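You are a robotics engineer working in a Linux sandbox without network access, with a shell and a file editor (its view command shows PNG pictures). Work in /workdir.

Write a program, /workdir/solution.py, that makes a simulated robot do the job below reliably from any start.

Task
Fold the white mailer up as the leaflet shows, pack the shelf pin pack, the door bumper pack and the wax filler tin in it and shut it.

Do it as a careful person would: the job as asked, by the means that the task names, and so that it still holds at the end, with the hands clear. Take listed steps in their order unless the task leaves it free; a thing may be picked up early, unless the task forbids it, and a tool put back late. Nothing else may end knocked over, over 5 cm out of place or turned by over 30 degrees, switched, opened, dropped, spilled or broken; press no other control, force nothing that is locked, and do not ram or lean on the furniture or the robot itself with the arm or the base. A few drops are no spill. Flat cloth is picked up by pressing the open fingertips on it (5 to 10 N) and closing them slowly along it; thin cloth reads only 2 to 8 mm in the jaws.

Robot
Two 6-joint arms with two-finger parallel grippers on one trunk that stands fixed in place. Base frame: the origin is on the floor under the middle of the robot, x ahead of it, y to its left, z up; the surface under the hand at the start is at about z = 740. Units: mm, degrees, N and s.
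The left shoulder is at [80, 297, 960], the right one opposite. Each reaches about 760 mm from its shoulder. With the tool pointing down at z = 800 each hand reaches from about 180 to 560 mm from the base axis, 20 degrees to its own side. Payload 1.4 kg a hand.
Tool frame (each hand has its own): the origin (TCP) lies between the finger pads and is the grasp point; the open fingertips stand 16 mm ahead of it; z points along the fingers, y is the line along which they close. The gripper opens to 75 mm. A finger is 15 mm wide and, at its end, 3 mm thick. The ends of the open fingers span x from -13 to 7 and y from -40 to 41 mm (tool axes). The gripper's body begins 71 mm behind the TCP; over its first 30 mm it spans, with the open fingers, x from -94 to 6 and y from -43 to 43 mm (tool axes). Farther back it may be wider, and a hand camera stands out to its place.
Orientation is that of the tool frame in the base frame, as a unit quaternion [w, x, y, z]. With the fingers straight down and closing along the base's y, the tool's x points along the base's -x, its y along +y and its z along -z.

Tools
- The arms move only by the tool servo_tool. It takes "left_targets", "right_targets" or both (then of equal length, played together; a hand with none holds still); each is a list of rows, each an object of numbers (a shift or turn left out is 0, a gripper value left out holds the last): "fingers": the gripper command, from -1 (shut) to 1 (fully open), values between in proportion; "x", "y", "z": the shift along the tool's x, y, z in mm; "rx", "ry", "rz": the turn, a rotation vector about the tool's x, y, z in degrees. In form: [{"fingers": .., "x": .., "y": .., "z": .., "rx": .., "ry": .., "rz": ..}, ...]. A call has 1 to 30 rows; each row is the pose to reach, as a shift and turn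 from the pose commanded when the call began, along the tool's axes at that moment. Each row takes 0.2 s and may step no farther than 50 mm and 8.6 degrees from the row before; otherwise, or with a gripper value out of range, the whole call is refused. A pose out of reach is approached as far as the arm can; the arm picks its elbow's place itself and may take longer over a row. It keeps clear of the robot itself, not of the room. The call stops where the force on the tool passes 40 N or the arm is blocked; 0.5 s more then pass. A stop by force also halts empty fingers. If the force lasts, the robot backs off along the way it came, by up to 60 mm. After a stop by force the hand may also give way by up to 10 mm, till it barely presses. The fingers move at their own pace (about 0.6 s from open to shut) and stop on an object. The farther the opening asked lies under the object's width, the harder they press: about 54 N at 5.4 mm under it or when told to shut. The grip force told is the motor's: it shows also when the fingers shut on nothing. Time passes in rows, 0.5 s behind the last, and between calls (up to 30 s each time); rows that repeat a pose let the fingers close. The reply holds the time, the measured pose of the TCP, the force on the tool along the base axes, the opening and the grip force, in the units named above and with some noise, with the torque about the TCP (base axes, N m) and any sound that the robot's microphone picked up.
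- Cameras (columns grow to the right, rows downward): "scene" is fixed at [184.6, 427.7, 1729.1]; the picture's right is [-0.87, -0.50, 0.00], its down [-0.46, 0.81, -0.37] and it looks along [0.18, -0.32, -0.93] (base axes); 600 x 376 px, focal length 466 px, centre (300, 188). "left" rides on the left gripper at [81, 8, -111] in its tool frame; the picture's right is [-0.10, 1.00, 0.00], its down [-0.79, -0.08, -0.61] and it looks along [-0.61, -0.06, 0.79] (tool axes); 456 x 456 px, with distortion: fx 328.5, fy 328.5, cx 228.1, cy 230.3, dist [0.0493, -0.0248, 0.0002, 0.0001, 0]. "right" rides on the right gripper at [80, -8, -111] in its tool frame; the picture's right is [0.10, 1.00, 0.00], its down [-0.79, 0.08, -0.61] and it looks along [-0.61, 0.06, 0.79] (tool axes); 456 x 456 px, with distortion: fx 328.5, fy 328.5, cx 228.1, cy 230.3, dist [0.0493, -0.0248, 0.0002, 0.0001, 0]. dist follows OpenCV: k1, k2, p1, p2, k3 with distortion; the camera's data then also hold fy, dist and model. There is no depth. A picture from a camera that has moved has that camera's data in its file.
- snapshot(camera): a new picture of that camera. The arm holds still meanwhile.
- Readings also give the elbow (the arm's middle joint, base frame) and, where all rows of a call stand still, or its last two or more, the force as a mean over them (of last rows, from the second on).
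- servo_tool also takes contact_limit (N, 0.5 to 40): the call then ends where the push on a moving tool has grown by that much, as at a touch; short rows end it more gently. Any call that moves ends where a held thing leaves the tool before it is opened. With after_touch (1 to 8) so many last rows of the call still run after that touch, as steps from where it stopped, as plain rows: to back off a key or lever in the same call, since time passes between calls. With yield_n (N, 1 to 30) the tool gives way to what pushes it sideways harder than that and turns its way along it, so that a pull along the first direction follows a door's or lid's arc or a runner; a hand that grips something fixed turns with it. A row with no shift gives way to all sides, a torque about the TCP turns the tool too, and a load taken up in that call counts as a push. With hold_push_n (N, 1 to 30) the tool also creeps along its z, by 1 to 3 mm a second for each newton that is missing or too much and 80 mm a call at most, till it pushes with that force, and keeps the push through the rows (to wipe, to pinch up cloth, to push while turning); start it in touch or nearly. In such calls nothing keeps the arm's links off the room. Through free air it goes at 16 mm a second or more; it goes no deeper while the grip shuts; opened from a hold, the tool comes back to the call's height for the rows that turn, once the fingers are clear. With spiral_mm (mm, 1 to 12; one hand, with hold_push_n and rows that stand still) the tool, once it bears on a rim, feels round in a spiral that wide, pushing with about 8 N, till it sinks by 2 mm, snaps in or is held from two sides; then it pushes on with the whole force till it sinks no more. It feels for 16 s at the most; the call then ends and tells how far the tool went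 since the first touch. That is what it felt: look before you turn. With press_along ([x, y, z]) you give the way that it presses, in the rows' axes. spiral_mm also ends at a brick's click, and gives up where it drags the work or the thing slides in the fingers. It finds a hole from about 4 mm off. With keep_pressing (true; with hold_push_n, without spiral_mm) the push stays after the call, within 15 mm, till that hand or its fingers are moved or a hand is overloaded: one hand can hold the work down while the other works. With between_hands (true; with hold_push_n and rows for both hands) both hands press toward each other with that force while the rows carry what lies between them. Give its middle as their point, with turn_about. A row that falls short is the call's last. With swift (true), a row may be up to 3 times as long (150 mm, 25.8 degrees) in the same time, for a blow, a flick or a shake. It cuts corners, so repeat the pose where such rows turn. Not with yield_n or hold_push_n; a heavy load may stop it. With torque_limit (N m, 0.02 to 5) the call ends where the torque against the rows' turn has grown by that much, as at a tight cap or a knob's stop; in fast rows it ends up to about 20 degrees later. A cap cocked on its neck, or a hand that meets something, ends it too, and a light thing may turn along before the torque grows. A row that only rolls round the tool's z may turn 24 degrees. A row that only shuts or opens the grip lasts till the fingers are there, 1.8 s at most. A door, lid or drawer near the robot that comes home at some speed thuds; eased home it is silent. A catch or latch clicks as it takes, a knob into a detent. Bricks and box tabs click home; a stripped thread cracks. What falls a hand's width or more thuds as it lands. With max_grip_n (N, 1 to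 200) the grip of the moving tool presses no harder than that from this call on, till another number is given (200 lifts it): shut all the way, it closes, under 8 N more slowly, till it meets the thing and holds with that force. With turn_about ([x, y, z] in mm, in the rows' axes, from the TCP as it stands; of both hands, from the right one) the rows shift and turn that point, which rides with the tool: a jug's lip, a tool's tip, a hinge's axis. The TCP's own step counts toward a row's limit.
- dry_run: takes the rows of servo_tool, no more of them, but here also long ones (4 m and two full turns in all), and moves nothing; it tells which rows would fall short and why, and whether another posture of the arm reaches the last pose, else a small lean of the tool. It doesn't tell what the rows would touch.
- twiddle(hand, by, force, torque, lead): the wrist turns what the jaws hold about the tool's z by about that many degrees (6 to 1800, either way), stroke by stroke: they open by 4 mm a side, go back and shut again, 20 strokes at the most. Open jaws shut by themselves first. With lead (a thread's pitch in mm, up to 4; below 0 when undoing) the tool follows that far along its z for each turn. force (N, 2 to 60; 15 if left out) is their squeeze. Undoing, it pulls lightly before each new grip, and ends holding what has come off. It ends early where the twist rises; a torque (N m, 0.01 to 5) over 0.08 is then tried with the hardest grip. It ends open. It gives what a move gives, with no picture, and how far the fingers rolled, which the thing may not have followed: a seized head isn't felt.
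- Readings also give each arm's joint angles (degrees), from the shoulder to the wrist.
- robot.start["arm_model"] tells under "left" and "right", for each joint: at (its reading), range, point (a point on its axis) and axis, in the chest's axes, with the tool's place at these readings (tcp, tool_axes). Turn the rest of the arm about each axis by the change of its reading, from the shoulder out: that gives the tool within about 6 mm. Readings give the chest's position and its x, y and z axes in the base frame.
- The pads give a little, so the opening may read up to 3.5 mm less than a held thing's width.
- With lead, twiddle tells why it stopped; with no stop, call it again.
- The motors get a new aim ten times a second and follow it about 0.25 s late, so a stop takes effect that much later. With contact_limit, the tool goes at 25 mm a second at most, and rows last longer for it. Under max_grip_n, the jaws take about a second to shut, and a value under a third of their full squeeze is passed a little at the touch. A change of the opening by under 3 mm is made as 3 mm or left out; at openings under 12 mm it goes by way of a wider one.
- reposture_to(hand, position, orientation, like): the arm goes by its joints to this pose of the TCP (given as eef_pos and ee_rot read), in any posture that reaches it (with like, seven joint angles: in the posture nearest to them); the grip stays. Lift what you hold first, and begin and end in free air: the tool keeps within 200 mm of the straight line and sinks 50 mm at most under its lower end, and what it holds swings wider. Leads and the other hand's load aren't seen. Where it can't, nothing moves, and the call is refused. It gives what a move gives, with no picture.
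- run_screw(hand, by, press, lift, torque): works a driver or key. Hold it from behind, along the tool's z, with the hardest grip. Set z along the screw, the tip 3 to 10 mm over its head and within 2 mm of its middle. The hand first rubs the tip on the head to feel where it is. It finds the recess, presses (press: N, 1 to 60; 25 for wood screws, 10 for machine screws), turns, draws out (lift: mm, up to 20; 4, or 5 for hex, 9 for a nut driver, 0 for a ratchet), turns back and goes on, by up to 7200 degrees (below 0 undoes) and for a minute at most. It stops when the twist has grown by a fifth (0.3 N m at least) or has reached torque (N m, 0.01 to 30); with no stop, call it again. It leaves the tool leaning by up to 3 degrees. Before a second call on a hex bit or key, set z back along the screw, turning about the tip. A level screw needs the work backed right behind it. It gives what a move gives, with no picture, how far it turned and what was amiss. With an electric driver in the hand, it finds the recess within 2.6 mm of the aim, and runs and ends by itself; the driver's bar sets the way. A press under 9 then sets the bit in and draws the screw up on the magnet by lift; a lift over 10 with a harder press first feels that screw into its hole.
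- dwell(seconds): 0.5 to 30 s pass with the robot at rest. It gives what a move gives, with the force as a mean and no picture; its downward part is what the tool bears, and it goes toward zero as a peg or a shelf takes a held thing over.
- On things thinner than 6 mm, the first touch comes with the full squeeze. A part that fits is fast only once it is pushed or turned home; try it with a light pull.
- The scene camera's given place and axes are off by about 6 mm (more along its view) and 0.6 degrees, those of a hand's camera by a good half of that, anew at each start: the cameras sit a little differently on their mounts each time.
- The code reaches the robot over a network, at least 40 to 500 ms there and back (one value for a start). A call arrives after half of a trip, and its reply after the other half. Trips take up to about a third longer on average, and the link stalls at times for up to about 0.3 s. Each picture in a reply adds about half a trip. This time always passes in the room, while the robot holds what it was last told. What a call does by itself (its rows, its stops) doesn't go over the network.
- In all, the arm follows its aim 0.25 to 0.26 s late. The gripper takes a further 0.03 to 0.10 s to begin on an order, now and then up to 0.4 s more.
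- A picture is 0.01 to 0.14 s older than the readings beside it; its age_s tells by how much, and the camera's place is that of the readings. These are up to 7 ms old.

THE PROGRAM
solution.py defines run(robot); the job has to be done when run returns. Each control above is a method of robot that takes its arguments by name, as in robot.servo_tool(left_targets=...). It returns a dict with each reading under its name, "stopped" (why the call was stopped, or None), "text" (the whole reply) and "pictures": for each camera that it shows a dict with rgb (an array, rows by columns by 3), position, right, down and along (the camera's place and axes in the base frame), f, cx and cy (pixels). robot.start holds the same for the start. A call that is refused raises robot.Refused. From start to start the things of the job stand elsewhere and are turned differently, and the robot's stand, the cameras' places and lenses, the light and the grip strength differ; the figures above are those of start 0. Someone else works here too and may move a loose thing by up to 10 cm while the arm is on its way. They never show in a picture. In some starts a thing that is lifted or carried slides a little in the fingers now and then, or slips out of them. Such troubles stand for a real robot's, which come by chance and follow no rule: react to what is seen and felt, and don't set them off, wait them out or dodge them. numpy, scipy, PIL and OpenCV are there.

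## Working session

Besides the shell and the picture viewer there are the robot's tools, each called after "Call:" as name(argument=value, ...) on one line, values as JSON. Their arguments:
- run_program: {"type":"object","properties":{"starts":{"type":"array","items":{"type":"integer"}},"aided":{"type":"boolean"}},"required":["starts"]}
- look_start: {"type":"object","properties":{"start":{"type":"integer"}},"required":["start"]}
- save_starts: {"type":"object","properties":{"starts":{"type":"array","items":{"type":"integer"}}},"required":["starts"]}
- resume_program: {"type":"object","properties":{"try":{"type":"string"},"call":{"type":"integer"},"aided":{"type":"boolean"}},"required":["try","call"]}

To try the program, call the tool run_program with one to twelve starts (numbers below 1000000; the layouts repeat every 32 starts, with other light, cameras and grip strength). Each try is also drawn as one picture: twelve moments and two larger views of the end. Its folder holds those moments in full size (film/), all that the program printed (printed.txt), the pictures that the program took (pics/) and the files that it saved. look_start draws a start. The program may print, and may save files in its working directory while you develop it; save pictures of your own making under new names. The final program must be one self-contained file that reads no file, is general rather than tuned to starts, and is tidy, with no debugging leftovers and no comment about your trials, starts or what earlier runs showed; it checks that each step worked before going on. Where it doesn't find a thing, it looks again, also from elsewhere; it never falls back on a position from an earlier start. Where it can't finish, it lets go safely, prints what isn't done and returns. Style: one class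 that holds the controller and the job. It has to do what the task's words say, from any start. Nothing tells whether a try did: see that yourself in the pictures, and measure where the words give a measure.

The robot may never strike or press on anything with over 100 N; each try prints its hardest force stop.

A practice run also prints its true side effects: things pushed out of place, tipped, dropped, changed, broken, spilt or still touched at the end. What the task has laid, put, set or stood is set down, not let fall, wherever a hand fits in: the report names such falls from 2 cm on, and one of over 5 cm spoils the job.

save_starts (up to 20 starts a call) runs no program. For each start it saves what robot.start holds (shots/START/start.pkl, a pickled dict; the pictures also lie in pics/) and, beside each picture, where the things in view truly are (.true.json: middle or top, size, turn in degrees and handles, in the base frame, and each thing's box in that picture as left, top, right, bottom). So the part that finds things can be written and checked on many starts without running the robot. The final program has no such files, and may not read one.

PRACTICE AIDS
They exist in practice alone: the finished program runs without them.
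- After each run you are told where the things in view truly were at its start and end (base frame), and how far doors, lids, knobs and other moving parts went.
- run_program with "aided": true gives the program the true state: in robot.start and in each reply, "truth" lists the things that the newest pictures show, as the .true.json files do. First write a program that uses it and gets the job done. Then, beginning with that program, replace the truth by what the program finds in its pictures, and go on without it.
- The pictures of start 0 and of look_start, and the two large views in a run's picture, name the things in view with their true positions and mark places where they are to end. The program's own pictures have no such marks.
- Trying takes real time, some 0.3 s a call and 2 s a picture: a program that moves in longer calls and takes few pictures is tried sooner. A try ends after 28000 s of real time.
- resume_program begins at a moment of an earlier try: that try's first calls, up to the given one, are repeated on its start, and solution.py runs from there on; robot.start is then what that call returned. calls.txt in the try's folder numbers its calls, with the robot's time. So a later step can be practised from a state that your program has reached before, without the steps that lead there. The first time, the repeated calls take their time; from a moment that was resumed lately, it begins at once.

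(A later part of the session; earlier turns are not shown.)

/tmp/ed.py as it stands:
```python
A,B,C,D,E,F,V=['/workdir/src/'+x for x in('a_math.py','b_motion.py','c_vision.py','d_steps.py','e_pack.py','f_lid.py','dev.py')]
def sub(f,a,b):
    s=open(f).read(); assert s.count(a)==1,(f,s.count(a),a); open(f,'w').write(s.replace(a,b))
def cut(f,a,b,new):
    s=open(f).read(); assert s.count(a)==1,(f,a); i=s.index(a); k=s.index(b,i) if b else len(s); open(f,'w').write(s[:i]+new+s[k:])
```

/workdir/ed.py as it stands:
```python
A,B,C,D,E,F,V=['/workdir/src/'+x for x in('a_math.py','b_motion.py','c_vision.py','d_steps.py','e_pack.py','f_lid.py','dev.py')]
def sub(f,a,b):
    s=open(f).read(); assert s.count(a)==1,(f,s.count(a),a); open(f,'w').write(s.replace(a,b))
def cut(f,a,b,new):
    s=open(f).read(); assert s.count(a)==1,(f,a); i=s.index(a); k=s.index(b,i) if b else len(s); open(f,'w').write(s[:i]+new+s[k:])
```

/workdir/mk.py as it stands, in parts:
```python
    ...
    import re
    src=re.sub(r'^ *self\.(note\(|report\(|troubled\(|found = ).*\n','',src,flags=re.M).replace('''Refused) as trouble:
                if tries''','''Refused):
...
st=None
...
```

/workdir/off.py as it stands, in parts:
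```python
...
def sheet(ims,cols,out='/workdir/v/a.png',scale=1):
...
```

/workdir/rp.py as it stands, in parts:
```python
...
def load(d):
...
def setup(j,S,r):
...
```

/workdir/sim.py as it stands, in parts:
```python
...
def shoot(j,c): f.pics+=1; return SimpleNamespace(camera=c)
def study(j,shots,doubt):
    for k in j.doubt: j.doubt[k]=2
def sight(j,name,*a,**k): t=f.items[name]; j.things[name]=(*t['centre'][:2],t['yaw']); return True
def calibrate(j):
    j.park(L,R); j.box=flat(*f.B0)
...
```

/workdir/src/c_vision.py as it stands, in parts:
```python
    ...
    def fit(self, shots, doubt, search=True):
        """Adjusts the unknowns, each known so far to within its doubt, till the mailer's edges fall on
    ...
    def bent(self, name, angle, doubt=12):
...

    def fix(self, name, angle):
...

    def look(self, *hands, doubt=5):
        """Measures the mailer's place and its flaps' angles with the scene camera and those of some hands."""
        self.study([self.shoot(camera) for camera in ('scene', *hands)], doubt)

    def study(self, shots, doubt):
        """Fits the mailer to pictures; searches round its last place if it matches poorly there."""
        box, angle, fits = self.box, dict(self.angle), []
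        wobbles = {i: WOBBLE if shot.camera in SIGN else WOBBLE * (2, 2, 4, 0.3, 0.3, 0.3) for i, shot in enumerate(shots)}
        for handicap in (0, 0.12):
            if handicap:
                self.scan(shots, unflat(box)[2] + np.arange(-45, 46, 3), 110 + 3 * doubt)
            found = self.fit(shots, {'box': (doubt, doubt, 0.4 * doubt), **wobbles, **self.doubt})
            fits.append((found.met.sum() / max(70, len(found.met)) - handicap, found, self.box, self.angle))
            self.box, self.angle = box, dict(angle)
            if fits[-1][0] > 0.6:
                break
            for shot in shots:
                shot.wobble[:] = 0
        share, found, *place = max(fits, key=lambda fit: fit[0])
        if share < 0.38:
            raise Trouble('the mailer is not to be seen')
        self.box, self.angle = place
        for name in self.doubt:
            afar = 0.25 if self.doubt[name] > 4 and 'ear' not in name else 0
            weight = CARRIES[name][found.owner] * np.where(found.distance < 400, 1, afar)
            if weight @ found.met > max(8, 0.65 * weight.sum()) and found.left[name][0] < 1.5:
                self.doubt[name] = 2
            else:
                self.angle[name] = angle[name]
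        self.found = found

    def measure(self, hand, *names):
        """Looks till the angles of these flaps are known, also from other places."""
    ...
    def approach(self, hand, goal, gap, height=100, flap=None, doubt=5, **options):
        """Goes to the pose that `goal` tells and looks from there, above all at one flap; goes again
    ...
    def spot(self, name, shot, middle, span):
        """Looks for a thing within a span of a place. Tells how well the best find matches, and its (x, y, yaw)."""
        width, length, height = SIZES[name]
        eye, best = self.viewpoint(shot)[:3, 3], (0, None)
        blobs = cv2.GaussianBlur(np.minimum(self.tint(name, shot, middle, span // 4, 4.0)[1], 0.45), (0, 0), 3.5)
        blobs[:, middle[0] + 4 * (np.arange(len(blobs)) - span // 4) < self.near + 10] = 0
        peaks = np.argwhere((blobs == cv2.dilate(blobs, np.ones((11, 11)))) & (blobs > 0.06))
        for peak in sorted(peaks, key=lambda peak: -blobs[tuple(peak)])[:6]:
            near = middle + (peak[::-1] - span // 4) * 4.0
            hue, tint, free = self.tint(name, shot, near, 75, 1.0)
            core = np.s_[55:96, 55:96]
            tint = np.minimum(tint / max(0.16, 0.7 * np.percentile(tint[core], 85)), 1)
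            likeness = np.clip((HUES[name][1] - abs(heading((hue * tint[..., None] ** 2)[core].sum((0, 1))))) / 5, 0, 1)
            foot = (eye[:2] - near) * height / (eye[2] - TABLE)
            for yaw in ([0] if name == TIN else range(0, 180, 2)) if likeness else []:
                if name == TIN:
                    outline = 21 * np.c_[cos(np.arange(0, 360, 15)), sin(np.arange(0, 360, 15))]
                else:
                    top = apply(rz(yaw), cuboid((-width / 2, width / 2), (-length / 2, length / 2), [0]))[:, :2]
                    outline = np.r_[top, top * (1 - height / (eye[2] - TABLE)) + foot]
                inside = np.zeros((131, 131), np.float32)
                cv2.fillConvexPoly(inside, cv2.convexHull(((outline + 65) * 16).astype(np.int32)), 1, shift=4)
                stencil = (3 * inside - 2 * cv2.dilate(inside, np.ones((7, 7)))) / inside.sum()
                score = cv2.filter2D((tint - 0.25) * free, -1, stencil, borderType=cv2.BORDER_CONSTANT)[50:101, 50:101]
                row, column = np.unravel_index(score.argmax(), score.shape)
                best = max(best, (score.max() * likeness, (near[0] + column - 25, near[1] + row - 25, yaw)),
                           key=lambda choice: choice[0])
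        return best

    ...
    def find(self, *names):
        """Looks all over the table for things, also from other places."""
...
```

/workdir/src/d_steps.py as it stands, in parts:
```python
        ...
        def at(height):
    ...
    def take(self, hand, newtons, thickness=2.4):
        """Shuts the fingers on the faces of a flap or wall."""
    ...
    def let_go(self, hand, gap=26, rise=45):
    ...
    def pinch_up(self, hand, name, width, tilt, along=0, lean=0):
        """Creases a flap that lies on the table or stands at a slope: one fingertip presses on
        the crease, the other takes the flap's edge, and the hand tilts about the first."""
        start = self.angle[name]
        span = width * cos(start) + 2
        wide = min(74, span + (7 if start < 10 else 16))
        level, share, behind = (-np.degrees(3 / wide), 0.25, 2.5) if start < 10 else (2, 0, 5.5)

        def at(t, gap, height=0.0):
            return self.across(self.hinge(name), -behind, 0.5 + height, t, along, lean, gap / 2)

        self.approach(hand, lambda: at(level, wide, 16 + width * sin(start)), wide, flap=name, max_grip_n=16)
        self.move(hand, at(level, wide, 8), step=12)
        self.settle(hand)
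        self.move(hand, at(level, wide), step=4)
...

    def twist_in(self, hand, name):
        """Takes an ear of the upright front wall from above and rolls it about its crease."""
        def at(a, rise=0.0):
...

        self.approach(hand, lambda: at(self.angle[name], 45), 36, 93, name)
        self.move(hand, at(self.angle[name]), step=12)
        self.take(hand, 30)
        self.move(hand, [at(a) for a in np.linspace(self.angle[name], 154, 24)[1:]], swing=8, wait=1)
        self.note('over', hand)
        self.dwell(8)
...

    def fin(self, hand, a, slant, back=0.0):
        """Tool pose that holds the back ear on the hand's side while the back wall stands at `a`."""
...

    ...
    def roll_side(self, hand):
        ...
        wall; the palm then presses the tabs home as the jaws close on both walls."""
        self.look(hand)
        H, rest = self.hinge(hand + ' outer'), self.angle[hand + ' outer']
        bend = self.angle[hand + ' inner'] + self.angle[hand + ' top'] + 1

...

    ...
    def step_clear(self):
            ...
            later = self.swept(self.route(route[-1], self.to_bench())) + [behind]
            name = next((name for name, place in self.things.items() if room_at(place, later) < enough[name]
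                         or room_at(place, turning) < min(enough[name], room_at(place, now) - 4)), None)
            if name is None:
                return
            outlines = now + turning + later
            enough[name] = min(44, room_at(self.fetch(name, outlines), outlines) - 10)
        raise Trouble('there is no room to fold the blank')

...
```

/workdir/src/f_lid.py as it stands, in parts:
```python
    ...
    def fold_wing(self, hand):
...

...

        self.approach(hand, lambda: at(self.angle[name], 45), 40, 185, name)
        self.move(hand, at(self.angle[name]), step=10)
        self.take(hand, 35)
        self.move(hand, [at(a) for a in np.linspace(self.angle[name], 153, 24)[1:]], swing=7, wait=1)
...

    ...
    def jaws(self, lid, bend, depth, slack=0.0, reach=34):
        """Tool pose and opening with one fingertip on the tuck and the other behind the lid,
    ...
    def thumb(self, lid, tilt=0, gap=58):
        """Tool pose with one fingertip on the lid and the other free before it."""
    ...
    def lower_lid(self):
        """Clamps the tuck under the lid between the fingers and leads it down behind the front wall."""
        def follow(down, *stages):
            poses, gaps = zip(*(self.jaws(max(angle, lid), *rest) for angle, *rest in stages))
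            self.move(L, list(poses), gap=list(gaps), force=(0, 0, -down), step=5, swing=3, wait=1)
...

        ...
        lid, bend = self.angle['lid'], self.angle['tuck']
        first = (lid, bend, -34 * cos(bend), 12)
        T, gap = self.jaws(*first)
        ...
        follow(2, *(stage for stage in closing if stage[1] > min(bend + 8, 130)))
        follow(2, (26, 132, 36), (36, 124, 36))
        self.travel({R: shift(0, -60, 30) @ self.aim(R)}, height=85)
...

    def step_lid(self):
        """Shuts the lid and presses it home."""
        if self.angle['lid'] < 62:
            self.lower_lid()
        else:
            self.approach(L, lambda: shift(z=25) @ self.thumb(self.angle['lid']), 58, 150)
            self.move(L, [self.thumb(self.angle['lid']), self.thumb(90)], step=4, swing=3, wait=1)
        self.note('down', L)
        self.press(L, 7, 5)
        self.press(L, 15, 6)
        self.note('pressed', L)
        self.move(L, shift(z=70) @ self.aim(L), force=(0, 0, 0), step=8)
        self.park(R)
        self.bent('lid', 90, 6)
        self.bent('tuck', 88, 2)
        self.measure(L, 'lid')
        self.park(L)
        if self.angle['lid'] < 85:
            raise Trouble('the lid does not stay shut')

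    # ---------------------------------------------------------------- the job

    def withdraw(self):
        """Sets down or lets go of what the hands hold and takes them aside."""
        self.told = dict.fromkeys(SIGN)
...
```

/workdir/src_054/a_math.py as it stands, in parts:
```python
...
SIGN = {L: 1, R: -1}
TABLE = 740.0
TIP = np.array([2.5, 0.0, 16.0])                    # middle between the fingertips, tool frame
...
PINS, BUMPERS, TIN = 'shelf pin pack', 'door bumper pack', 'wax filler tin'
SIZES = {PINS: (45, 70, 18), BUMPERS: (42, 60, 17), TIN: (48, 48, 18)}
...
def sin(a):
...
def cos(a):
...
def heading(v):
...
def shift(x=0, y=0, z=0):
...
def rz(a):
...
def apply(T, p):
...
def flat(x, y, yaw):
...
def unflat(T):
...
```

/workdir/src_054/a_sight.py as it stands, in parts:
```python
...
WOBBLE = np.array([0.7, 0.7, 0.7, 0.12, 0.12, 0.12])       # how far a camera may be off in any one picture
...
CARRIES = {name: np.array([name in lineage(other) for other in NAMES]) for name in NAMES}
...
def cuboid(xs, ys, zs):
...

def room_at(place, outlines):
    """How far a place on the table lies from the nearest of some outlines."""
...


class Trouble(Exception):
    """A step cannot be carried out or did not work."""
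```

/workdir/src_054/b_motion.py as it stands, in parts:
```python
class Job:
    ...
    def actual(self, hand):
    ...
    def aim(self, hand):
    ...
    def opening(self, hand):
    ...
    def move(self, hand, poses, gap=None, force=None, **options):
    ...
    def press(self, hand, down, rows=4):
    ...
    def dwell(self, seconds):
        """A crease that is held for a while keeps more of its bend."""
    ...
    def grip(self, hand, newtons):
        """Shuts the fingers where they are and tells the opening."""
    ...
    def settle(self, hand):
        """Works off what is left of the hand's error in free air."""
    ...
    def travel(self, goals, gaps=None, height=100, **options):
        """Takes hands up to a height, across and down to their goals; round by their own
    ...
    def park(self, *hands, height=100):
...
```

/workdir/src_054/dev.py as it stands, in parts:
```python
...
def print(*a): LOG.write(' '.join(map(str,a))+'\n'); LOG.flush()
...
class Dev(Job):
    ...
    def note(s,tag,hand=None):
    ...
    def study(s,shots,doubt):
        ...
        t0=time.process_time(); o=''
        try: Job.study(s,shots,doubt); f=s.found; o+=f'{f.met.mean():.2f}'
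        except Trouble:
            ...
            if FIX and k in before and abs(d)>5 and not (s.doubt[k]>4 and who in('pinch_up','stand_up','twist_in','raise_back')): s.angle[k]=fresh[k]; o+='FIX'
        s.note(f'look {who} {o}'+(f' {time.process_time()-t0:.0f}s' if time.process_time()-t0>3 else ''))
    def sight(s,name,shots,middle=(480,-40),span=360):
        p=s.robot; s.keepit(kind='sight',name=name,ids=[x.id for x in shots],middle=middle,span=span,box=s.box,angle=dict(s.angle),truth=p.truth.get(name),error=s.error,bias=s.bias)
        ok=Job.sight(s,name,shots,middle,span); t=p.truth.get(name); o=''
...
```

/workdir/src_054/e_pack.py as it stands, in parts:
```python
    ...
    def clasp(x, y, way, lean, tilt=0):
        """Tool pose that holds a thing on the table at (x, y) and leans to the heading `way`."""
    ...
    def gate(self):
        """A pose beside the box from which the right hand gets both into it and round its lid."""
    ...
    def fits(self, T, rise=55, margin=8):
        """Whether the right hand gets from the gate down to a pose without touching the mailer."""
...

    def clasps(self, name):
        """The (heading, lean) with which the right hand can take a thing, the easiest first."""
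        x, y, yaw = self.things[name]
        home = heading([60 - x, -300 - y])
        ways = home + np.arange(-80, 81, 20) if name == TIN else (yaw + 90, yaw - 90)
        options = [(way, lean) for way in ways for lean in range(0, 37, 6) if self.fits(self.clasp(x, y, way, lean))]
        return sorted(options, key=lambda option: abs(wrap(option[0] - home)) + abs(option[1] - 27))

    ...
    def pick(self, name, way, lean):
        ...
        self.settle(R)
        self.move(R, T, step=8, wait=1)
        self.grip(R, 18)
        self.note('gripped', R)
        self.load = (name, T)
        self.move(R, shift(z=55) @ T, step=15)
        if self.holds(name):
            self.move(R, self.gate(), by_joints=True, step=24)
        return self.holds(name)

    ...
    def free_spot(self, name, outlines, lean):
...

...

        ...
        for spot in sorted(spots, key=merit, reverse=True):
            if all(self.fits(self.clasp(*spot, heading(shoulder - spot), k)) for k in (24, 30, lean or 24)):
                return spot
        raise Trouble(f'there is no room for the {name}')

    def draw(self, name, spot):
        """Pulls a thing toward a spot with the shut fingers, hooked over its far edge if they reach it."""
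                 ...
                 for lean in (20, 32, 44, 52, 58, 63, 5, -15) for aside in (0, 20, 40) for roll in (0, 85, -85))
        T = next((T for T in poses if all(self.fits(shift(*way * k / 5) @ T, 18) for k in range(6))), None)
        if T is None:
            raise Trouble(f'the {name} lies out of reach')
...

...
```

```bash
cd /workdir && cat > /tmp/e2.py <<'E'
import sys; sys.path.insert(0,'/workdir')
from ed import *
sub(D,"""        span = width * cos(start) + 2
        wide = min(74, span + (7 if start < 10 else 16))
        level, share, behind = (-np.degrees(3 / wide), 0.25, 2.5) if start < 10 else (2, 0, 5.5)
""","""        behind, spare = (2.5, 7) if start < 10 else (5.5, 14)
        span = width * cos(start) + behind - 0.5
        wide = min(74, span + spare)
        level, share = (-np.degrees(3 / wide), 0.25) if start < 10 else (2, 0)
""")
# common twist for ears and wings
cut(D,"""        self.approach(hand, lambda: at(self.angle[name], 45), 36, 93, name)""","    def fin(","""        self.approach(hand, lambda: at(self.angle[name], 45), 36, 93, name)
        self.twist(hand, name, at)
        self.measure(hand, name)

""")
sub(D,"""    def twist_in(self, hand, name):""","""    def twist(self, hand, name, at):
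        \"\"\"Takes a flap by its faces, leads it far over through the poses `at` its angles, and back to square.\"\"\"
        start = self.angle[name]
        self.move(hand, at(start), step=10)
        self.take(hand, 32)
        self.bent(name, 40)
        self.move(hand, [at(a) for a in np.linspace(start, 153.5, 24)[1:]], swing=7.5, wait=1)
        self.note('over', hand)
        if self.opening(hand) < 1:
            raise Trouble(f'the {name} has slipped from the fingers')
        self.dwell(8)
        self.move(hand, [at(a) for a in np.linspace(153.5, 92, 10)[1:]], swing=7.5)
        self.let_go(hand, 23)
        self.bent(name, 88.5, 7)

    def twist_in(self, hand, name):""")
cut(F,"""        self.move(hand, at(self.angle[name]), step=10)
        self.take(hand, 35)""","        self.look(hand)\n\n    def step_wings","""        self.twist(hand, name, at)
""")
# lid clamp
cut(F,"        first = (lid, bend,","        follow(2, (26, 132, 36)","""        first = (lid, bend, -34 * cos(bend), 14)
        T, gap = self.jaws(*first)
        self.travel({L: shift(-50, 0, 40) @ T}, {L: gap}, 215, max_grip_n=40)
        self.move(L, [shift(-20, 0, 32) @ T, shift(z=14) @ T])
        self.settle(L)
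        closing = [(12, 72, -10, 15), (12, 90, 0, 15), (13, 105, 11, 12), (15, 120, 23, 6), (18, 135, 35), (18, 140, 36)]
        follow(0, first, (10, bend + 8, -34 * cos(bend + 8), 14))
        follow(2, *(stage for stage in closing if stage[1] > min(bend + 8, 130)))
        if apply(self.actual(L), TIP)[2] > apply(self.aim(L), TIP)[2] + 24:
            self.bent('lid', 3)
            self.bent('tuck', 50)
            raise Trouble('a finger is caught on the edge of the lid')
""")
# neighbours
sub(E,"""    def clasps(self, name):
        \"\"\"The (heading, lean) with which the right hand can take a thing, the easiest first.\"\"\"
        x, y, yaw = self.things[name]
        home = heading([60 - x, -300 - y])
        ways = home + np.arange(-80, 81, 20) if name == TIN else (yaw + 90, yaw - 90)
        options = [(way, lean) for way in ways for lean in range(0, 37, 6) if self.fits(self.clasp(x, y, way, lean))]
""","""    def crowds(self, name, points):
        \"\"\"Whether another thing lies at one of these points.\"\"\"
        others = [np.float32(outline_of(key, yaw) + (x, y)) for key, (x, y, yaw) in self.things.items() if key != name]
        return any(room_at(p, [other]) < 5 for p in points for other in others)

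    def clasps(self, name):
        \"\"\"The (heading, lean) with which the right hand can take a thing, the easiest first.\"\"\"
        x, y, yaw = self.things[name]
        home = heading([60 - x, -300 - y])
        ways = home + np.arange(-80, 81, 20) if name == TIN else (yaw + 90, yaw - 90)
        fingers = cuboid((-12, 0, 10), np.outer((1, -1), SIZES[name][0] / 2 + np.array([6, 16])).flat, [0])
        options = [(way, lean) for way in ways if not self.crowds(name, apply(flat(x, y, way), fingers))
                   for lean in range(0, 37, 6) if self.fits(self.clasp(x, y, way, lean))]
""")
sub(E,"""        T = next((T for T in poses if all(self.fits(shift(*way * k / 5) @ T, 18) for k in range(6))), None)
""","""        T = next((T for T in poses if not self.crowds(name, [apply(T, TIP)])
                  and all(self.fits(shift(*way * k / 5) @ T, 18) for k in range(6))), None)
""")
sub(C,"""                if name == TIN:
                    outline = 21 * np.c_[cos(np.arange(0, 360, 15)), sin(np.arange(0, 360, 15))]
                else:
                    top = apply(rz(yaw), cuboid((-width / 2, width / 2), (-length / 2, length / 2), [0]))[:, :2]
                    outline = np.r_[top, top * (1 - height / (eye[2] - TABLE)) + foot]
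""","""                top = outline_of(name, yaw)
                outline = 0.875 * top if name == TIN else np.r_[top, top * (1 - height / (eye[2] - TABLE)) + foot]
""")
sub(C,"        width, length, height = SIZES[name]\n        eye, best","        height = SIZES[name][2]\n        eye, best")
sub('/workdir/src/a_sight.py',"def room_at(place, outlines):",'''def outline_of(name, yaw):
    """A thing's outline about its middle."""
    width, length, _ = SIZES[name]
    if name == TIN:
        return width / 2 * np.c_[cos(np.arange(0, 360, 15)), sin(np.arange(0, 360, 15))]
    return np.array([(-1, -1), (1, -1), (1, 1), (-1, 1)]) * (width / 2, length / 2) @ rz(-yaw)[:2, :2]


def room_at(place, outlines):''')
sub(D,"""            name = next((name for name, place in self.things.items() if room_at(place, later) < enough[name]
                         or room_at(place, turning) < min(enough[name], room_at(place, now) - 4)), None)
            if name is None:
                return
            outlines = now + turning + later
""","""            names = [name for name, place in self.things.items() if room_at(place, later) < enough[name]
                     or room_at(place, turning) < min(enough[name], room_at(place, now) - 4)]
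            if not names:
                return
            name, outlines = min(names, key=lambda name: not self.clasps(name)), now + turning + later
""")
E
python3 /tmp/e2.py; sed -n '/== clear/,/== turn/p' runs/054_start125/log.txt | cut -c1-130 | head -60
```

```text
== clear [35] t=52
[35] fetch shelf pin pack to (np.float64(539.0), np.float64(-80.0)) by [] 
[37] sight shel [682. -36.  10.] e[-1.  3.  1.]
[39] hooked r [135 381 15] e[-5 -3 1] F[-4 3 4] g0.0/0
[40] drawn r [257 288 13] e[2 -2 -1] F[-3 2 3] g0.0/0
[45] sight shel [537. -86.   8.] e[-2.  3. -1.]
[45] fetch door bumper pack to (np.float64(349.0), np.float64(-70.0)) by [] 
[47] sight door [491.  47.  54.] e[-0.  2.  1.]
[49] hooked r [169 164 7] e[-1 -4 -6] F[1 0 5] g0.0/0
[50] drawn r [370 106 -2] e[24 -8 -15] F[-3 1 1] g0.0/0
[55] sight door [439. -34. 118.] e[-2.  2.  2.]
[55] fetch door bumper pack to (np.float64(369.0), np.float64(-80.0)) by [(208, 24)] 
[57] sight door [441. -32. 116.] e[-0.  4.  0.]
[62] gripped r [281 175 17] e[-6 11 12] F[0 0 4] g0.0/16
[66] sight door [433. -21. 120.] e[-2.  1.  0.]
[66] fetch door bumper pack to (np.float64(369.0), np.float64(-80.0)) by [(210, 24)] 
[68] sight door [434. -19. 120.] e[-1.  3.  0.]
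[73] gripped r [272 152 16] e[-9 1 11] F[1 0 5] g0.0/33
[77] sight door [433. -17. 120.] e[-2.  2.  2.]
[77] fetch door bumper pack to (np.float64(369.0), np.float64(-80.0)) by [(210, 24)] 
[79] sight door [435. -16. 118.] e[-0.  3.  0.]
[84] gripped r [272 161 17] e[-6 11 12] F[1 0 5] g0.0/29
[88] sight door [425.  -6. 130.] e[-2.  1.  2.]
[88] fetch door bumper pack to (np.float64(369.0), np.float64(-80.0)) by [(220, 24)] 
[90] sight door [427.  -3. 128.] e[-0.  4.  0.]
[95] gripped r [263 140 16] e[-8 4 11] F[2 0 4] g0.0/9
[99] sight door [415.   5. 138.] e[-0. -0.  0.]
[99] fetch door bumper pack to (np.float64(369.0), np.float64(-80.0)) by [(228, 24)] 
[101] sight door [415.   8. 138.] e[-0.  3.  0.]
[106] gripped r [259 124 16] e[-9 5 11] F[2 -1 6] g0.0/45
[110] sight door [418.   3. 140.] e[-0.  1. -1.]
[110] fetch door bumper pack to (np.float64(369.0), np.float64(-80.0)) by [(230, 24)] 
[112] sight door [418.   6. 140.] e[-0.  4. -1.]
[117] gripped r [256 120 16] e[-12 -3 11] F[0 1 4] g0.0/1
[121] sight door [424.  -2. 138.] e[-1. -0.  0.]
[121] fetch door bumper pack to (np.float64(369.0), np.float64(-80.0)) by [(228, 24)] 
[123] sight door [425.   1. 138.] e[-0.  3.  0.]
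[128] gripped r [258 142 17] e[-10 11 12] F[1 0 4] g0.0/43
[132] sight door [416.   4. 148.] e[-0. -0.  0.]
[132] fetch door bumper pack to (np.float64(369.0), np.float64(-80.0)) by [(238, 24)] 
[134] sight door [417.   7. 148.] e[1. 3. 0.]
[139] gripped r [257 119 16] e[-10 -1 11] F[0 0 4] g0.0/20
[143] sight door [430.  -3. 146.] e[-0. -0. -1.]
  [143] TROUBLE there is no room to fold the blank @ step_clear:1342
[146] then l [24 -219 200] e[2 -4 1] F[0 1 0] g74.9/0
[146] then r [416 186 117] e[-1 2 2] F[-3 2 0] g74.6/0
[153] look recover 0.97 
[155] look recover 0.98 
[157] fetch door bumper pack to (np.float64(369.0), np.float64(-80.0)) by [(236, 24)] 
[159] sight door [430.  -1. 148.] e[-0.  2.  1.]
[164] gripped r [258 139 16] e[-8 3 11] F[3 0 5] g0.0/44
[168] sight door [441.  -7. 160.] e[-0.  1. -1.]
[168] fetch door bumper pack to (np.float64(369.0), np.float64(-80.0)) by [(250, 24)] 
[170] sight door [441.  -5. 160.] e[-0.  3. -1.]
[175] gripped r [254 148 16] e[-10 1 11] F[1 -1 5] g0.0/1
[179] sight door [460. -10. 158.] e[-1.  1.  0.]
[179] fetch door bumper pack to (np.float64(369.0), np.float64(-80.0)) by [(248, 24)] 
[181] sight door [461.  -8. 158.] e[-0.  3.  0.]
[186] gripped r [245 166 16] e[-10 1 11] F[-1 -1 4] g0.0/45
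[190] sight door [477. -15. 158.] e[-1. -0.  1.]
```

```bash
cd /workdir && cat > /tmp/e3.py <<'E'
import sys; sys.path.insert(0,'/workdir')
from ed import *
sub(E,"""        self.move(R, T, step=8, wait=1)
        self.grip(R, 18)
""","""        self.move(R, T, step=8, wait=1)
        if apply(self.actual(R), TIP)[2] > apply(T, TIP)[2] + 7:        # a finger has landed on something
            self.note('landed', R)
            self.move(R, [shift(z=55) @ T, self.gate()], by_joints=True)
            self.find(*self.things)
            return False
        self.grip(R, 18)
""")
E
python3 /tmp/e3.py; grep -h "gripped r" <(for s in 99 101 102 105 107 110 113 117 118 122 123; do sed -n '/== clear/,/== turn/p;/== pack/,/== wings/p' runs/054_start$s/log.txt; done) | sed 's/.*e\[\([-0-9]*\) \([-0-9]*\) \([-0-9]*\)\].*/\3/' | sort -n | uniq -c | tr '\n' ';'
cat > /tmp/t2.py <<'E'
import sys; sys.path.insert(0,'/workdir')
from rp import *
for d in sys.argv[1:]:
    j,S,T,_=load(d)
    rs=[r for r in T if r['who']=='step_lid' and r['angle']['lid']==90]
    for r in rs[:1]+rs[5:6]+rs[10:11]:
        o=''
        for lid,tuck,doubt in ((90,88,2),(48,56,12)):
            shots=setup(j,S,r)
            for k in ('front','back',R+' wing',L+' wing'): j.fix(k,89.5)
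            j.bent('lid',lid,doubt); j.bent('tuck',tuck,doubt)
            wob={i: WOBBLE if s.camera in SIGN else WOBBLE * (2, 2, 4, 0.3, 0.3, 0.3) for i, s in enumerate(shots)}
            f=j.fit(shots,{'box':(14,14,5),**wob,**j.doubt})
            c=CARRIES['lid'][f.owner]; e=unflat(j.box)-r['B'][:3]-r['bias']
            o+=f" | all {f.met.sum()}/{len(f.met)}={f.met.mean():.2f} lid {f.met[c].sum()}/{c.sum()} ->{j.angle['lid']:.0f},{j.angle['tuck']:.0f} e{e.round()}"
        print(d[-3:],r['ids'][-1][0],'true',round(r['truth'].get('lid',-1)),o)
E
(python3 /tmp/t2.py 054_start{99,101,102,105,107,110} > /tmp/o1 &  python3 /tmp/t2.py 054_start{113,118,122,123,125} 053_start{68,72,74} > /tmp/o2; wait; cat /tmp/o1 /tmp/o2)
```

```text
      1 -7;      2 -6;      1 -5;     11 -4;     10 -3;      8 -2;      5 -1;      2 0;t99 569 true 91  | all 192/247=0.78 lid 25/30 ->91,88 e[ 2. -2. -0.] | all 191/326=0.59 lid 59/113 ->17,60 e[2. 4. 1.]
101 607 true 91  | all 217/267=0.81 lid 26/27 ->93,88 e[ 2. -2.  0.] | all 151/242=0.62 lid 70/138 ->42,33 e[2. 3. 0.]
102 586 true 91  | all 214/259=0.83 lid 36/37 ->91,88 e[ 3. -3.  0.] | all 197/332=0.59 lid 58/109 ->16,58 e[ 3. -1.  2.]
102 666 true 91  | all 416/535=0.78 lid 65/65 ->90,88 e[12. -8.  0.] | all 400/576=0.69 lid 123/207 ->58,68 e[13. -8.  0.]
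105 635 true 91  | all 311/413=0.75 lid 54/56 ->93,88 e[-1.  2.  1.] | all 270/377=0.72 lid 75/161 ->44,55 e[-3.  3.  0.]
107 568 true 44  | all 15/199=0.08 lid 5/28 ->90,88 e[-86.  36.  -7.] | all 42/202=0.21 lid 37/93 ->30,75 e[-103.   66.   -5.]
107 634 true 54  | all 100/252=0.40 lid 20/26 ->90,88 e[-0.  1.  1.] | all 105/297=0.35 lid 43/90 ->20,66 e[1. 1. 3.]
107 686 true 54  | all 77/246=0.31 lid 0/28 ->90,88 e[-16.   4.   0.] | all 109/230=0.47 lid 36/123 ->48,54 e[-18.   5.   1.]
110 740 true 91  | all 216/268=0.81 lid 34/34 ->93,88 e[-1. -2.  0.] | all 163/227=0.72 lid 51/98 ->78,54 e[-2.  2.  0.]
113 644 true 91  | all 198/273=0.73 lid 35/36 ->93,88 e[-1. -3.  1.] | all 162/365=0.44 lid 62/175 ->37,54 e[ -3. -20.   0.]
118 575 true 91  | all 224/295=0.76 lid 27/32 ->93,88 e[ 0. -0.  1.] | all 212/368=0.58 lid 62/138 ->28,47 e[2. 3. 0.]
122 577 true 91  | all 235/280=0.84 lid 48/48 ->93,88 e[-2. -3.  0.] | all 173/226=0.77 lid 64/112 ->42,43 e[-2.  2.  0.]
123 565 true 91  | all 254/346=0.73 lid 50/50 ->91,88 e[1. 4. 0.] | all 276/369=0.75 lid 76/108 ->83,88 e[1. 4. 0.]
125 1087 true 38  | all 161/361=0.45 lid 70/104 ->88,88 e[-65.   6.   9.] | all 89/294=0.30 lid 59/144 ->33,66 e[-88.  15.   3.]
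125 1140 true 42  | all 307/455=0.67 lid 16/55 ->93,88 e[1. 1. 0.] | all 436/570=0.76 lid 136/217 ->43,62 e[1. 1. 0.]
t68 637 true 91  | all 381/669=0.57 lid 123/172 ->89,85 e[ -1. -15.   0.] | all 347/551=0.63 lid 112/238 ->73,41 e[-1.  5.  0.]
t72 593 true 91  | all 428/606=0.71 lid 81/81 ->93,88 e[2. 7. 0.] | all 344/682=0.50 lid 87/266 ->33,45 e[1. 2. 0.]
t74 646 true 92  | all 347/544=0.64 lid 62/63 ->93,88 e[0. 4. 1.] | all 330/554=0.60 lid 103/232 ->72,32 e[-1.  4.  1.]
```

```bash
cd /workdir && cat > /tmp/t2.py <<'E'
import sys; sys.path.insert(0,'/workdir')
from rp import *
for d in sys.argv[1:]:
    j,S,T,_=load(d)
    first=[r for r in T if r['who']=='step_lid' and r['angle']['lid']==90][0]
    rs=[r for r in T if r['who']=='recover' and r['ids'][0][0]>first['ids'][0][0] and len(r['ids'])==1]
    for r in rs[:2]:
        o=''
        for lid,tuck,doubt in ((91,88,1.5),(48,56,12)):
            shots=setup(j,S,r); j.box=flat(*(r['B'][:3]+r['bias']+(5,-6,2)))
            for k in ('front','back',R+' wing',L+' wing'): j.fix(k,89.5)
            j.bent('lid',lid,doubt); j.bent('tuck',tuck,doubt)
            wob={i: WOBBLE if s.camera in SIGN else WOBBLE * (2, 2, 4, 0.3, 0.3, 0.3) for i, s in enumerate(shots)}
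            f=j.fit(shots,{'box':(10,10,4),**wob,**j.doubt})
            c=CARRIES['lid'][f.owner]; e=unflat(j.box)-r['B'][:3]-r['bias']
            o+=f" | all {f.met.sum()}/{len(f.met)}={f.met.mean():.2f} lid {f.met[c].sum()}/{c.sum()} ->{j.angle['lid']:.0f},{j.angle['tuck']:.0f} e{e.round()}"
        print(d[-3:],r['ids'][-1][0],'true',round(S[r['ids'][0]]['truth'].get('lid',-1)),o)
E
(python3 /tmp/t2.py 054_start{99,101,102,107,110} > /tmp/o1 &  python3 /tmp/t2.py 054_start{113,118,122,125} > /tmp/o2; wait; cat /tmp/o1 /tmp/o2)
```

```text
t99 576 true 91  | all 201/317=0.63 lid 0/32 ->91,88 e[12. -1. -0.] | all 287/429=0.67 lid 98/155 ->16,56 e[-2.  1. -0.]
101 614 true 91  | all 361/437=0.83 lid 34/34 ->91,88 e[0. 1. 1.] | all 341/452=0.75 lid 80/112 ->41,62 e[-0.  2.  0.]
102 593 true 91  | all 215/321=0.67 lid 0/32 ->91,88 e[10. -0. -0.] | all 268/462=0.58 lid 94/181 ->14,56 e[-2.  1. -0.]
102 624 true 92  | all 212/322=0.66 lid 32/32 ->91,88 e[-1.  1. -0.] | all 253/461=0.55 lid 94/181 ->14,56 e[-1.  1. -0.]
107 590 true 44  | all 267/318=0.84 lid 32/32 ->91,88 e[-1.  0.  0.] | all 326/350=0.93 lid 97/97 ->46,48 e[-1.  0.  0.]
107 656 true 54  | all 196/319=0.61 lid 32/32 ->91,88 e[-4.  1.  1.] | all 252/280=0.90 lid 95/95 ->56,43 e[-4.  1.  1.]
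110 747 true 91  | all 282/361=0.78 lid 0/32 ->91,88 e[ 5.  0. -0.] | all 248/329=0.75 lid 63/95 ->47,58 e[-2.  1. -0.]
113 651 true 91  | all 265/370=0.72 lid 0/32 ->91,88 e[ 6. -1.  1.] | all 238/305=0.78 lid 59/93 ->65,53 e[-1. -0.  0.]
118 582 true 91  | all 316/388=0.81 lid 24/56 ->91,88 e[5. 2. 0.] | all 303/408=0.74 lid 46/78 ->40,48 e[5. 2. 0.]
122 584 true 91  | all 287/297=0.97 lid 34/35 ->91,88 e[-1.  0.  0.] | all 251/298=0.84 lid 59/106 ->58,73 e[-2.  1. -0.]
125 1097 true 37  | all 251/326=0.77 lid 31/32 ->91,88 e[-0.  2.  1.] | all 296/336=0.88 lid 78/79 ->40,56 e[-0.  2.  1.]
125 1150 true 42  | all 264/317=0.83 lid 32/32 ->91,88 e[-1.  1.  0.] | all 319/421=0.76 lid 101/150 ->20,65 e[-1.  1.  0.]
```

```bash
cd /workdir && cat > /tmp/t2.py <<'E'
import sys; sys.path.insert(0,'/workdir')
from rp import *
ims=[]
for d in sys.argv[2:]:
    j,S,T,_=load(d)
    rs=[r for r in T if r['who']=='step_lid' and r['angle']['lid']==90]
    if d[-3:] in('107','125'): pick=rs
    else: pick=rs[:1]
    for n,r in enumerate(pick):
        o=''
        shots=setup(j,S,r)
        for k in ('front','back',R+' wing',L+' wing'): j.fix(k,89.5)
        j.bent('lid',91,1.5); j.fix('tuck',88)
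        wob={i: WOBBLE if s.camera in SIGN else WOBBLE * (2, 2, 4, 0.3, 0.3, 0.3) for i, s in enumerate(shots)}
        f=j.fit(shots,{'box':(10,10,4),**wob,**j.doubt}); near=f.distance<500
        c=CARRIES['lid'][f.owner]&near; e=unflat(j.box)-r['B'][:3]-r['bias']
        o+=f" | all {f.met.mean():.2f} near {f.met[near].sum()}/{near.sum()}={f.met[near].mean():.2f} lid {f.met[c].sum()}/{c.sum()} ->{j.angle['lid']:.0f} e{e.round()}"
        print(d[-3:],r['ids'][-1][0],'true',round(r['truth'].get('lid',-1)),o)
        if n in (0,1,6): ims.append(draw(j,shots[-1],1,f'{d[-3:]} {r["ids"][-1][0]}'))
sheet(ims,4,out=sys.argv[1],scale=.6)
E
(python3 /tmp/t2.py v/a.png 054_start{99,101,102,105,107,110} > /tmp/o1 &  python3 /tmp/t2.py v/b.png 054_start{113,118,122,123,125} > /tmp/o2; wait; cat /tmp/o1 /tmp/o2)
```

```text
t99 569 true 91  | all 0.77 near 136/178=0.76 lid 25/25 ->91 e[ 2. -2. -0.]
101 607 true 91  | all 0.81 near 138/180=0.77 lid 25/25 ->93 e[ 2. -2.  0.]
102 586 true 91  | all 0.77 near 134/178=0.75 lid 24/24 ->93 e[ 2. -2.  1.]
105 635 true 91  | all 0.75 near 87/179=0.49 lid 21/24 ->93 e[-1. -1.  1.]
107 568 true 44  | all 0.11 near 21/166=0.13 lid 8/25 ->91 e[-86.  35.  -6.]
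107 571 true 44  | all 0.65 near 155/297=0.52 lid 35/39 ->91 e[ 3. -1.  1.]
107 574 true 44  | all 0.58 near 132/327=0.40 lid 4/39 ->92 e[3. 1. 0.]
107 577 true 44  | all 0.57 near 100/244=0.41 lid 31/38 ->92 e[-0. -2. -0.]
107 580 true 44  | all 0.56 near 149/342=0.44 lid 0/33 ->91 e[ 1. -1.  0.]
107 634 true 54  | all 0.41 near 47/190=0.25 lid 18/19 ->91 e[-0.  1.  1.]
107 637 true 54  | all 0.49 near 106/298=0.36 lid 32/32 ->91 e[ 0. -1.  1.]
107 640 true 54  | all 0.55 near 133/324=0.41 lid 32/32 ->91 e[3. 0. 1.]
107 643 true 54  | all 0.53 near 79/234=0.34 lid 31/43 ->91 e[-4.  1.  0.]
107 646 true 54  | all 0.63 near 192/316=0.61 lid 26/35 ->93 e[ 2. -1.  1.]
107 686 true 54  | all 0.31 near 0/169=0.00 lid 0/25 ->91 e[-16.   4.   0.]
107 689 true 54  | all 0.46 near 67/261=0.26 lid 0/32 ->91 e[-17.   1.   1.]
107 692 true 54  | all 0.53 near 137/342=0.40 lid 32/34 ->91 e[3. 1. 1.]
107 695 true 54  | all 0.51 near 64/221=0.29 lid 26/40 ->91 e[-5.  1.  0.]
107 698 true 54  | all 0.63 near 193/322=0.60 lid 25/35 ->92 e[ 2. -1.  1.]
110 740 true 91  | all 0.80 near 129/178=0.72 lid 24/24 ->93 e[-1. -2.  0.]
113 644 true 91  | all 0.73 near 105/177=0.59 lid 21/22 ->93 e[-1. -3.  1.]
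118 575 true 91  | all 0.76 near 133/178=0.75 lid 24/24 ->93 e[ 0. -0.  1.]
122 577 true 91  | all 0.82 near 114/163=0.70 lid 21/21 ->93 e[-2. -3.  0.]
123 565 true 91  | all 0.74 near 101/172=0.59 lid 23/23 ->91 e[1. 4. 0.]
125 1087 true 38  | all 0.44 near 110/252=0.44 lid 60/86 ->89 e[-65.   7.   9.]
125 1128 true 44  | all 0.13 near 16/227=0.07 lid 0/12 ->91 e[-41.   6.  -1.]
125 1131 true 42  | all 0.68 near 174/322=0.54 lid 2/34 ->93 e[ 0.  0. -0.]
125 1134 true 42  | all 0.71 near 224/383=0.58 lid 8/44 ->91 e[ 1.  1. -0.]
125 1137 true 42  | all 0.39 near 84/241=0.35 lid 26/37 ->91 e[  2. -10.   1.]
125 1140 true 42  | all 0.67 near 173/318=0.54 lid 0/42 ->91 e[1. 1. 0.]
```

View /workdir/v/a.png

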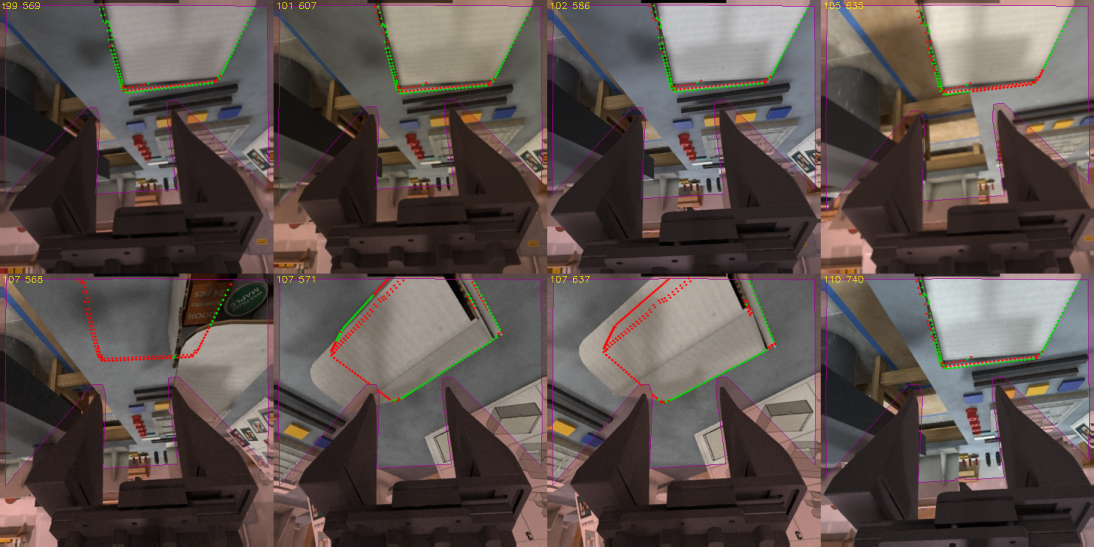

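```bash
cd /workdir && cat > /tmp/e4.py <<'E'
import sys; sys.path.insert(0,'/workdir')
from ed import *
sub(C,"""        self.study([self.shoot(camera) for camera in ('scene', *hands)], doubt)""","""        return self.study([self.shoot(camera) for camera in ('scene', *hands)], doubt)""")
sub(C,"""        \"\"\"Fits the mailer to pictures; searches round its last place if it matches poorly there.\"\"\"""",
"""        \"\"\"Fits the mailer to pictures; searches round its last place if it matches poorly there.
        Tells the share of its edges that were found.\"\"\"""")
sub(C,"        self.found = found\n","        return share\n")
sub(V,"try: Job.study(s,shots,doubt); f=s.found; o+=f'{f.met.mean():.2f}'","try: share=Job.study(s,shots,doubt); o+=f'{share:.2f}'")
sub(V,"""if time.process_time()-t0>3 else ''))
""","""if time.process_time()-t0>3 else ''))
        return share
""")
sub('/workdir/sim.py',"    for k in j.doubt: j.doubt[k]=2\n","    for k in j.doubt: j.doubt[k]=2\n    return 0.8\n")
sub(F,"self.jaws(max(angle, lid), *rest)","self.jaws(max(angle, min(angle + lid - 3, 58)), *rest)")
sub(F,"        first = (lid, bend, -34 * cos(bend), 14)\n        T, gap = self.jaws(*first)","        first = (bend, -34 * cos(bend), 14)\n        T, gap = self.jaws(lid, *first)")
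sub(F,"follow(0, first, (10,","follow(0, (2, *first), (10,")
sub(F,"""            self.bent('lid', 3)
""","""            self.bent('lid', lid)
""")
cut(F,"    def step_lid(self):","    # ---------------------------------------------------------------- the job",'''    def step_lid(self):
        """Shuts the lid, presses it home and sees whether it stays."""
        if self.angle['lid'] < 62 and self.doubt['lid'] <= 4:
            self.lower_lid()
        else:
            self.approach(L, lambda: shift(z=25) @ self.thumb(self.angle['lid']), 58, 170)
            self.move(L, [self.thumb(a) for a in np.linspace(self.angle['lid'], 90, 5)], step=4, swing=3, wait=1)
        self.note('down', L)
        self.press(L, 7, 5)
        self.press(L, 15, 6)
        self.note('pressed', L)
        height = apply(self.actual(L), TIP)[2] - TABLE
        self.move(L, shift(z=70) @ self.aim(L), force=(0, 0, 0), step=8)
        self.park(R)
        self.fix('lid', 91)
        self.fix('tuck', 88)
        with suppress(Trouble):
            if 55 < height < 72 and self.look(L, doubt=8) > 0.58:
                return self.park(L)
        self.bent('lid', 52)
        self.bent('tuck', 58)
        raise Trouble('the lid does not stay shut')

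''')
E
python3 /tmp/e4.py; sed -i "s/|found = //" mk.py; grep -n "doubt\['lid'\]\|'lid'" src/f_lid.py | head -30; cat simall.sh; python3 mk.py && time ./simall.sh 32 | cut -c1-230 | tail -40
```

```text
32:        self.doubt.setdefault('lid', 3)
54:            H = self.hinge('tuck', {**self.angle, 'lid': lid})
60:        self.approach(L, lambda: at(self.angle['lid'], self.angle['tuck'], 14, -100), 50, height=215)
61:        lid, start = self.angle['lid'], self.angle['tuck']
70:        self.bent('lid', 0, 4)
81:        H = self.hinge('tuck', {**self.angle, 'lid': lid})
86:        H = self.hinge('tuck', {**self.angle, 'lid': lid})
97:        lid, bend = self.angle['lid'], self.angle['tuck']
107:            self.bent('lid', lid)
118:        self.bent('lid', 50)
126:        if self.angle['lid'] < 62 and self.doubt['lid'] <= 4:
129:            self.approach(L, lambda: shift(z=25) @ self.thumb(self.angle['lid']), 58, 170)
130:            self.move(L, [self.thumb(a) for a in np.linspace(self.angle['lid'], 90, 5)], step=4, swing=3, wait=1)
138:        self.fix('lid', 91)
143:        self.bent('lid', 52)
#!/bin/bash
cd /workdir; a=${1:-32}; python3 sim.py $(seq $a $((a+15))) > /tmp/s1 & python3 sim.py $(seq $((a+16)) $((a+31))) > /tmp/s2; wait; cat /tmp/s1 /tmp/s2 | cut -c1-${2:-200} | tr -d "'"
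#32 ok 932 y 205 draws 0 fetch [(door, 280, -50), (wax, 430, -80), (wax, 360, -80)]
#33 ok 881 y 170 draws 1 fetch [(shel, 475, -123)]
#34 ok 896 y 170 draws 2 fetch [(shel, 525, -38), (shel, 385, -78)]
#35 ok 879 y 205 draws 1 fetch [(door, 340, -50)]
   calibrate    views 5 (calibrate:80 );
#36 ok 917 y 205 draws 1 fetch [(shel, 475, -80), (door, 565, -80)]
#37 ok 900 y 205 draws 0 fetch [(shel, 380, -78)]
#38 ok 911 y 205 draws 1 fetch [(shel, 400, -80), (wax, 300, -70), (door, 490, -80)]
   calibrate    views 5 (calibrate:80 );
#39 ok 876 y 205 draws 1 fetch [(door, 475, -86)]
#40 ok 861 y 196 draws 0 fetch []
#41 ok 895 y 170 draws 1 fetch [(door, 455, -160)]
   pack         panel 4 (put:1516 r tuck body);
#42 ok 872 y 170 draws 0 fetch []
#43 ok 864 y 171 draws 0 fetch []
#44 ok 879 y 204 draws 1 fetch [(door, 295, -54)]
#45 ok 901 y 170 draws 2 fetch [(door, 495, -137), (wax, 495, -127)]
#46   [375] TROUBLE the door bumper pack does not get into the mailer @ pack:1609 step_pack:1616 FAIL 995 y 205 draws 25 fetch [(wax, 465, -80), (door, 555, -80), (door, 555, -80), (door, 555,
#47 ok 911 y 205 draws 1 fetch [(door, 475, -91)]
#48 ok 864 y 203 draws 0 fetch []
#49 ok 906 y 171 draws 1 fetch [(door, 345, -94)]
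#50 ok 883 y 170 draws 0 fetch []
#51 ok 906 y 170 draws 2 fetch [(shel, 525, -40), (shel, 475, -90)]
#52 ok 864 y 170 draws 0 fetch []
#53 ok 920 y 205 draws 2 fetch [(shel, 375, -80), (door, 465, -70), (door, 385, -80)]
#54 ok 926 y 205 draws 1 fetch [(wax, 525, -80), (shel, 295, -60)]
#55 ok 862 y 170 draws 0 fetch []
   calibrate    views 4 (calibrate:80 );
#56 ok 878 y 170 draws 0 fetch []
#57 ok 887 y 170 draws 1 fetch [(door, 515, -149)]
#58   [357] TROUBLE the shelf pin pack does not get into the mailer @ pack:1609 step_pack:1616 FAIL 950 y 205 draws 24 fetch [(shel, 495, -82), (shel, 505, -72), (shel, 505, -72), (shel, 505, 
#59 ok 924 y 205 draws 1 fetch [(door, 545, -80), (shel, 485, -80), (door, 485, -80)]
#60 ok 880 y 170 draws 1 fetch [(door, 505, -150)]
#61 ok 932 y 205 draws 1 fetch [(door, 475, -80), (wax, 355, -80), (shel, 565, -80)]
   front_ears   clear -0 (twist:1188 );
#62 ok 867 y 170 draws 0 fetch []
#63 ok 888 y 205 draws 0 fetch [(door, 515, -88)]
   calibrate    views 5 (calibrate:80 );
real	2m1.747s
user	4m1.117s
sys	0m0.203s
```

```bash
cd /workdir && cat > /tmp/e5.py <<'E'
import sys; sys.path.insert(0,'/workdir')
from ed import *
sub(E,'''    def clasps(self, name):
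        """The (heading, lean) with which the right hand can take a thing, the easiest first."""
        x, y, yaw = self.things[name]
''','''    def clasps(self, name, *spot):
        """The (heading, lean) with which the right hand can take a thing where it lies or at a spot, the easiest first."""
        x, y, yaw = spot + tuple(self.things[name][len(spot):])
''')
sub(E,"""            if all(self.fits(self.clasp(*spot, heading(shoulder - spot), k)) for k in (24, 30, lean or 24)):
""","""            if (all(self.fits(self.clasp(*spot, heading(shoulder - spot), k)) for k in (24, 30, lean or 24))
                    and (lean or len(self.clasps(name, *spot)) > 1)):
""")
E
python3 /tmp/e5.py; python3 mk.py; (python3 sim.py 46 58 > /tmp/s1 & python3 sim.py 78 90 > /tmp/s2; wait; cat /tmp/s1 /tmp/s2 | cut -c1-250)
```

```text
#46 ok 962 y 205 draws 2 fetch [('wax', 465, -80), ('door', 555, -80), ('door', 535, -80), ('wax', 365, -80)]
#58 ok 957 y 205 draws 2 fetch [('shel', 505, -72), ('shel', 505, -72), ('shel', 555, -32)]
#78 ok 981 y 205 draws 2 fetch [('wax', 465, -80), ('door', 555, -80), ('door', 535, -80), ('wax', 365, -80)]
#90 ok 934 y 205 draws 2 fetch [('shel', 505, -72), ('shel', 505, -72), ('shel', 555, -32)]
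```

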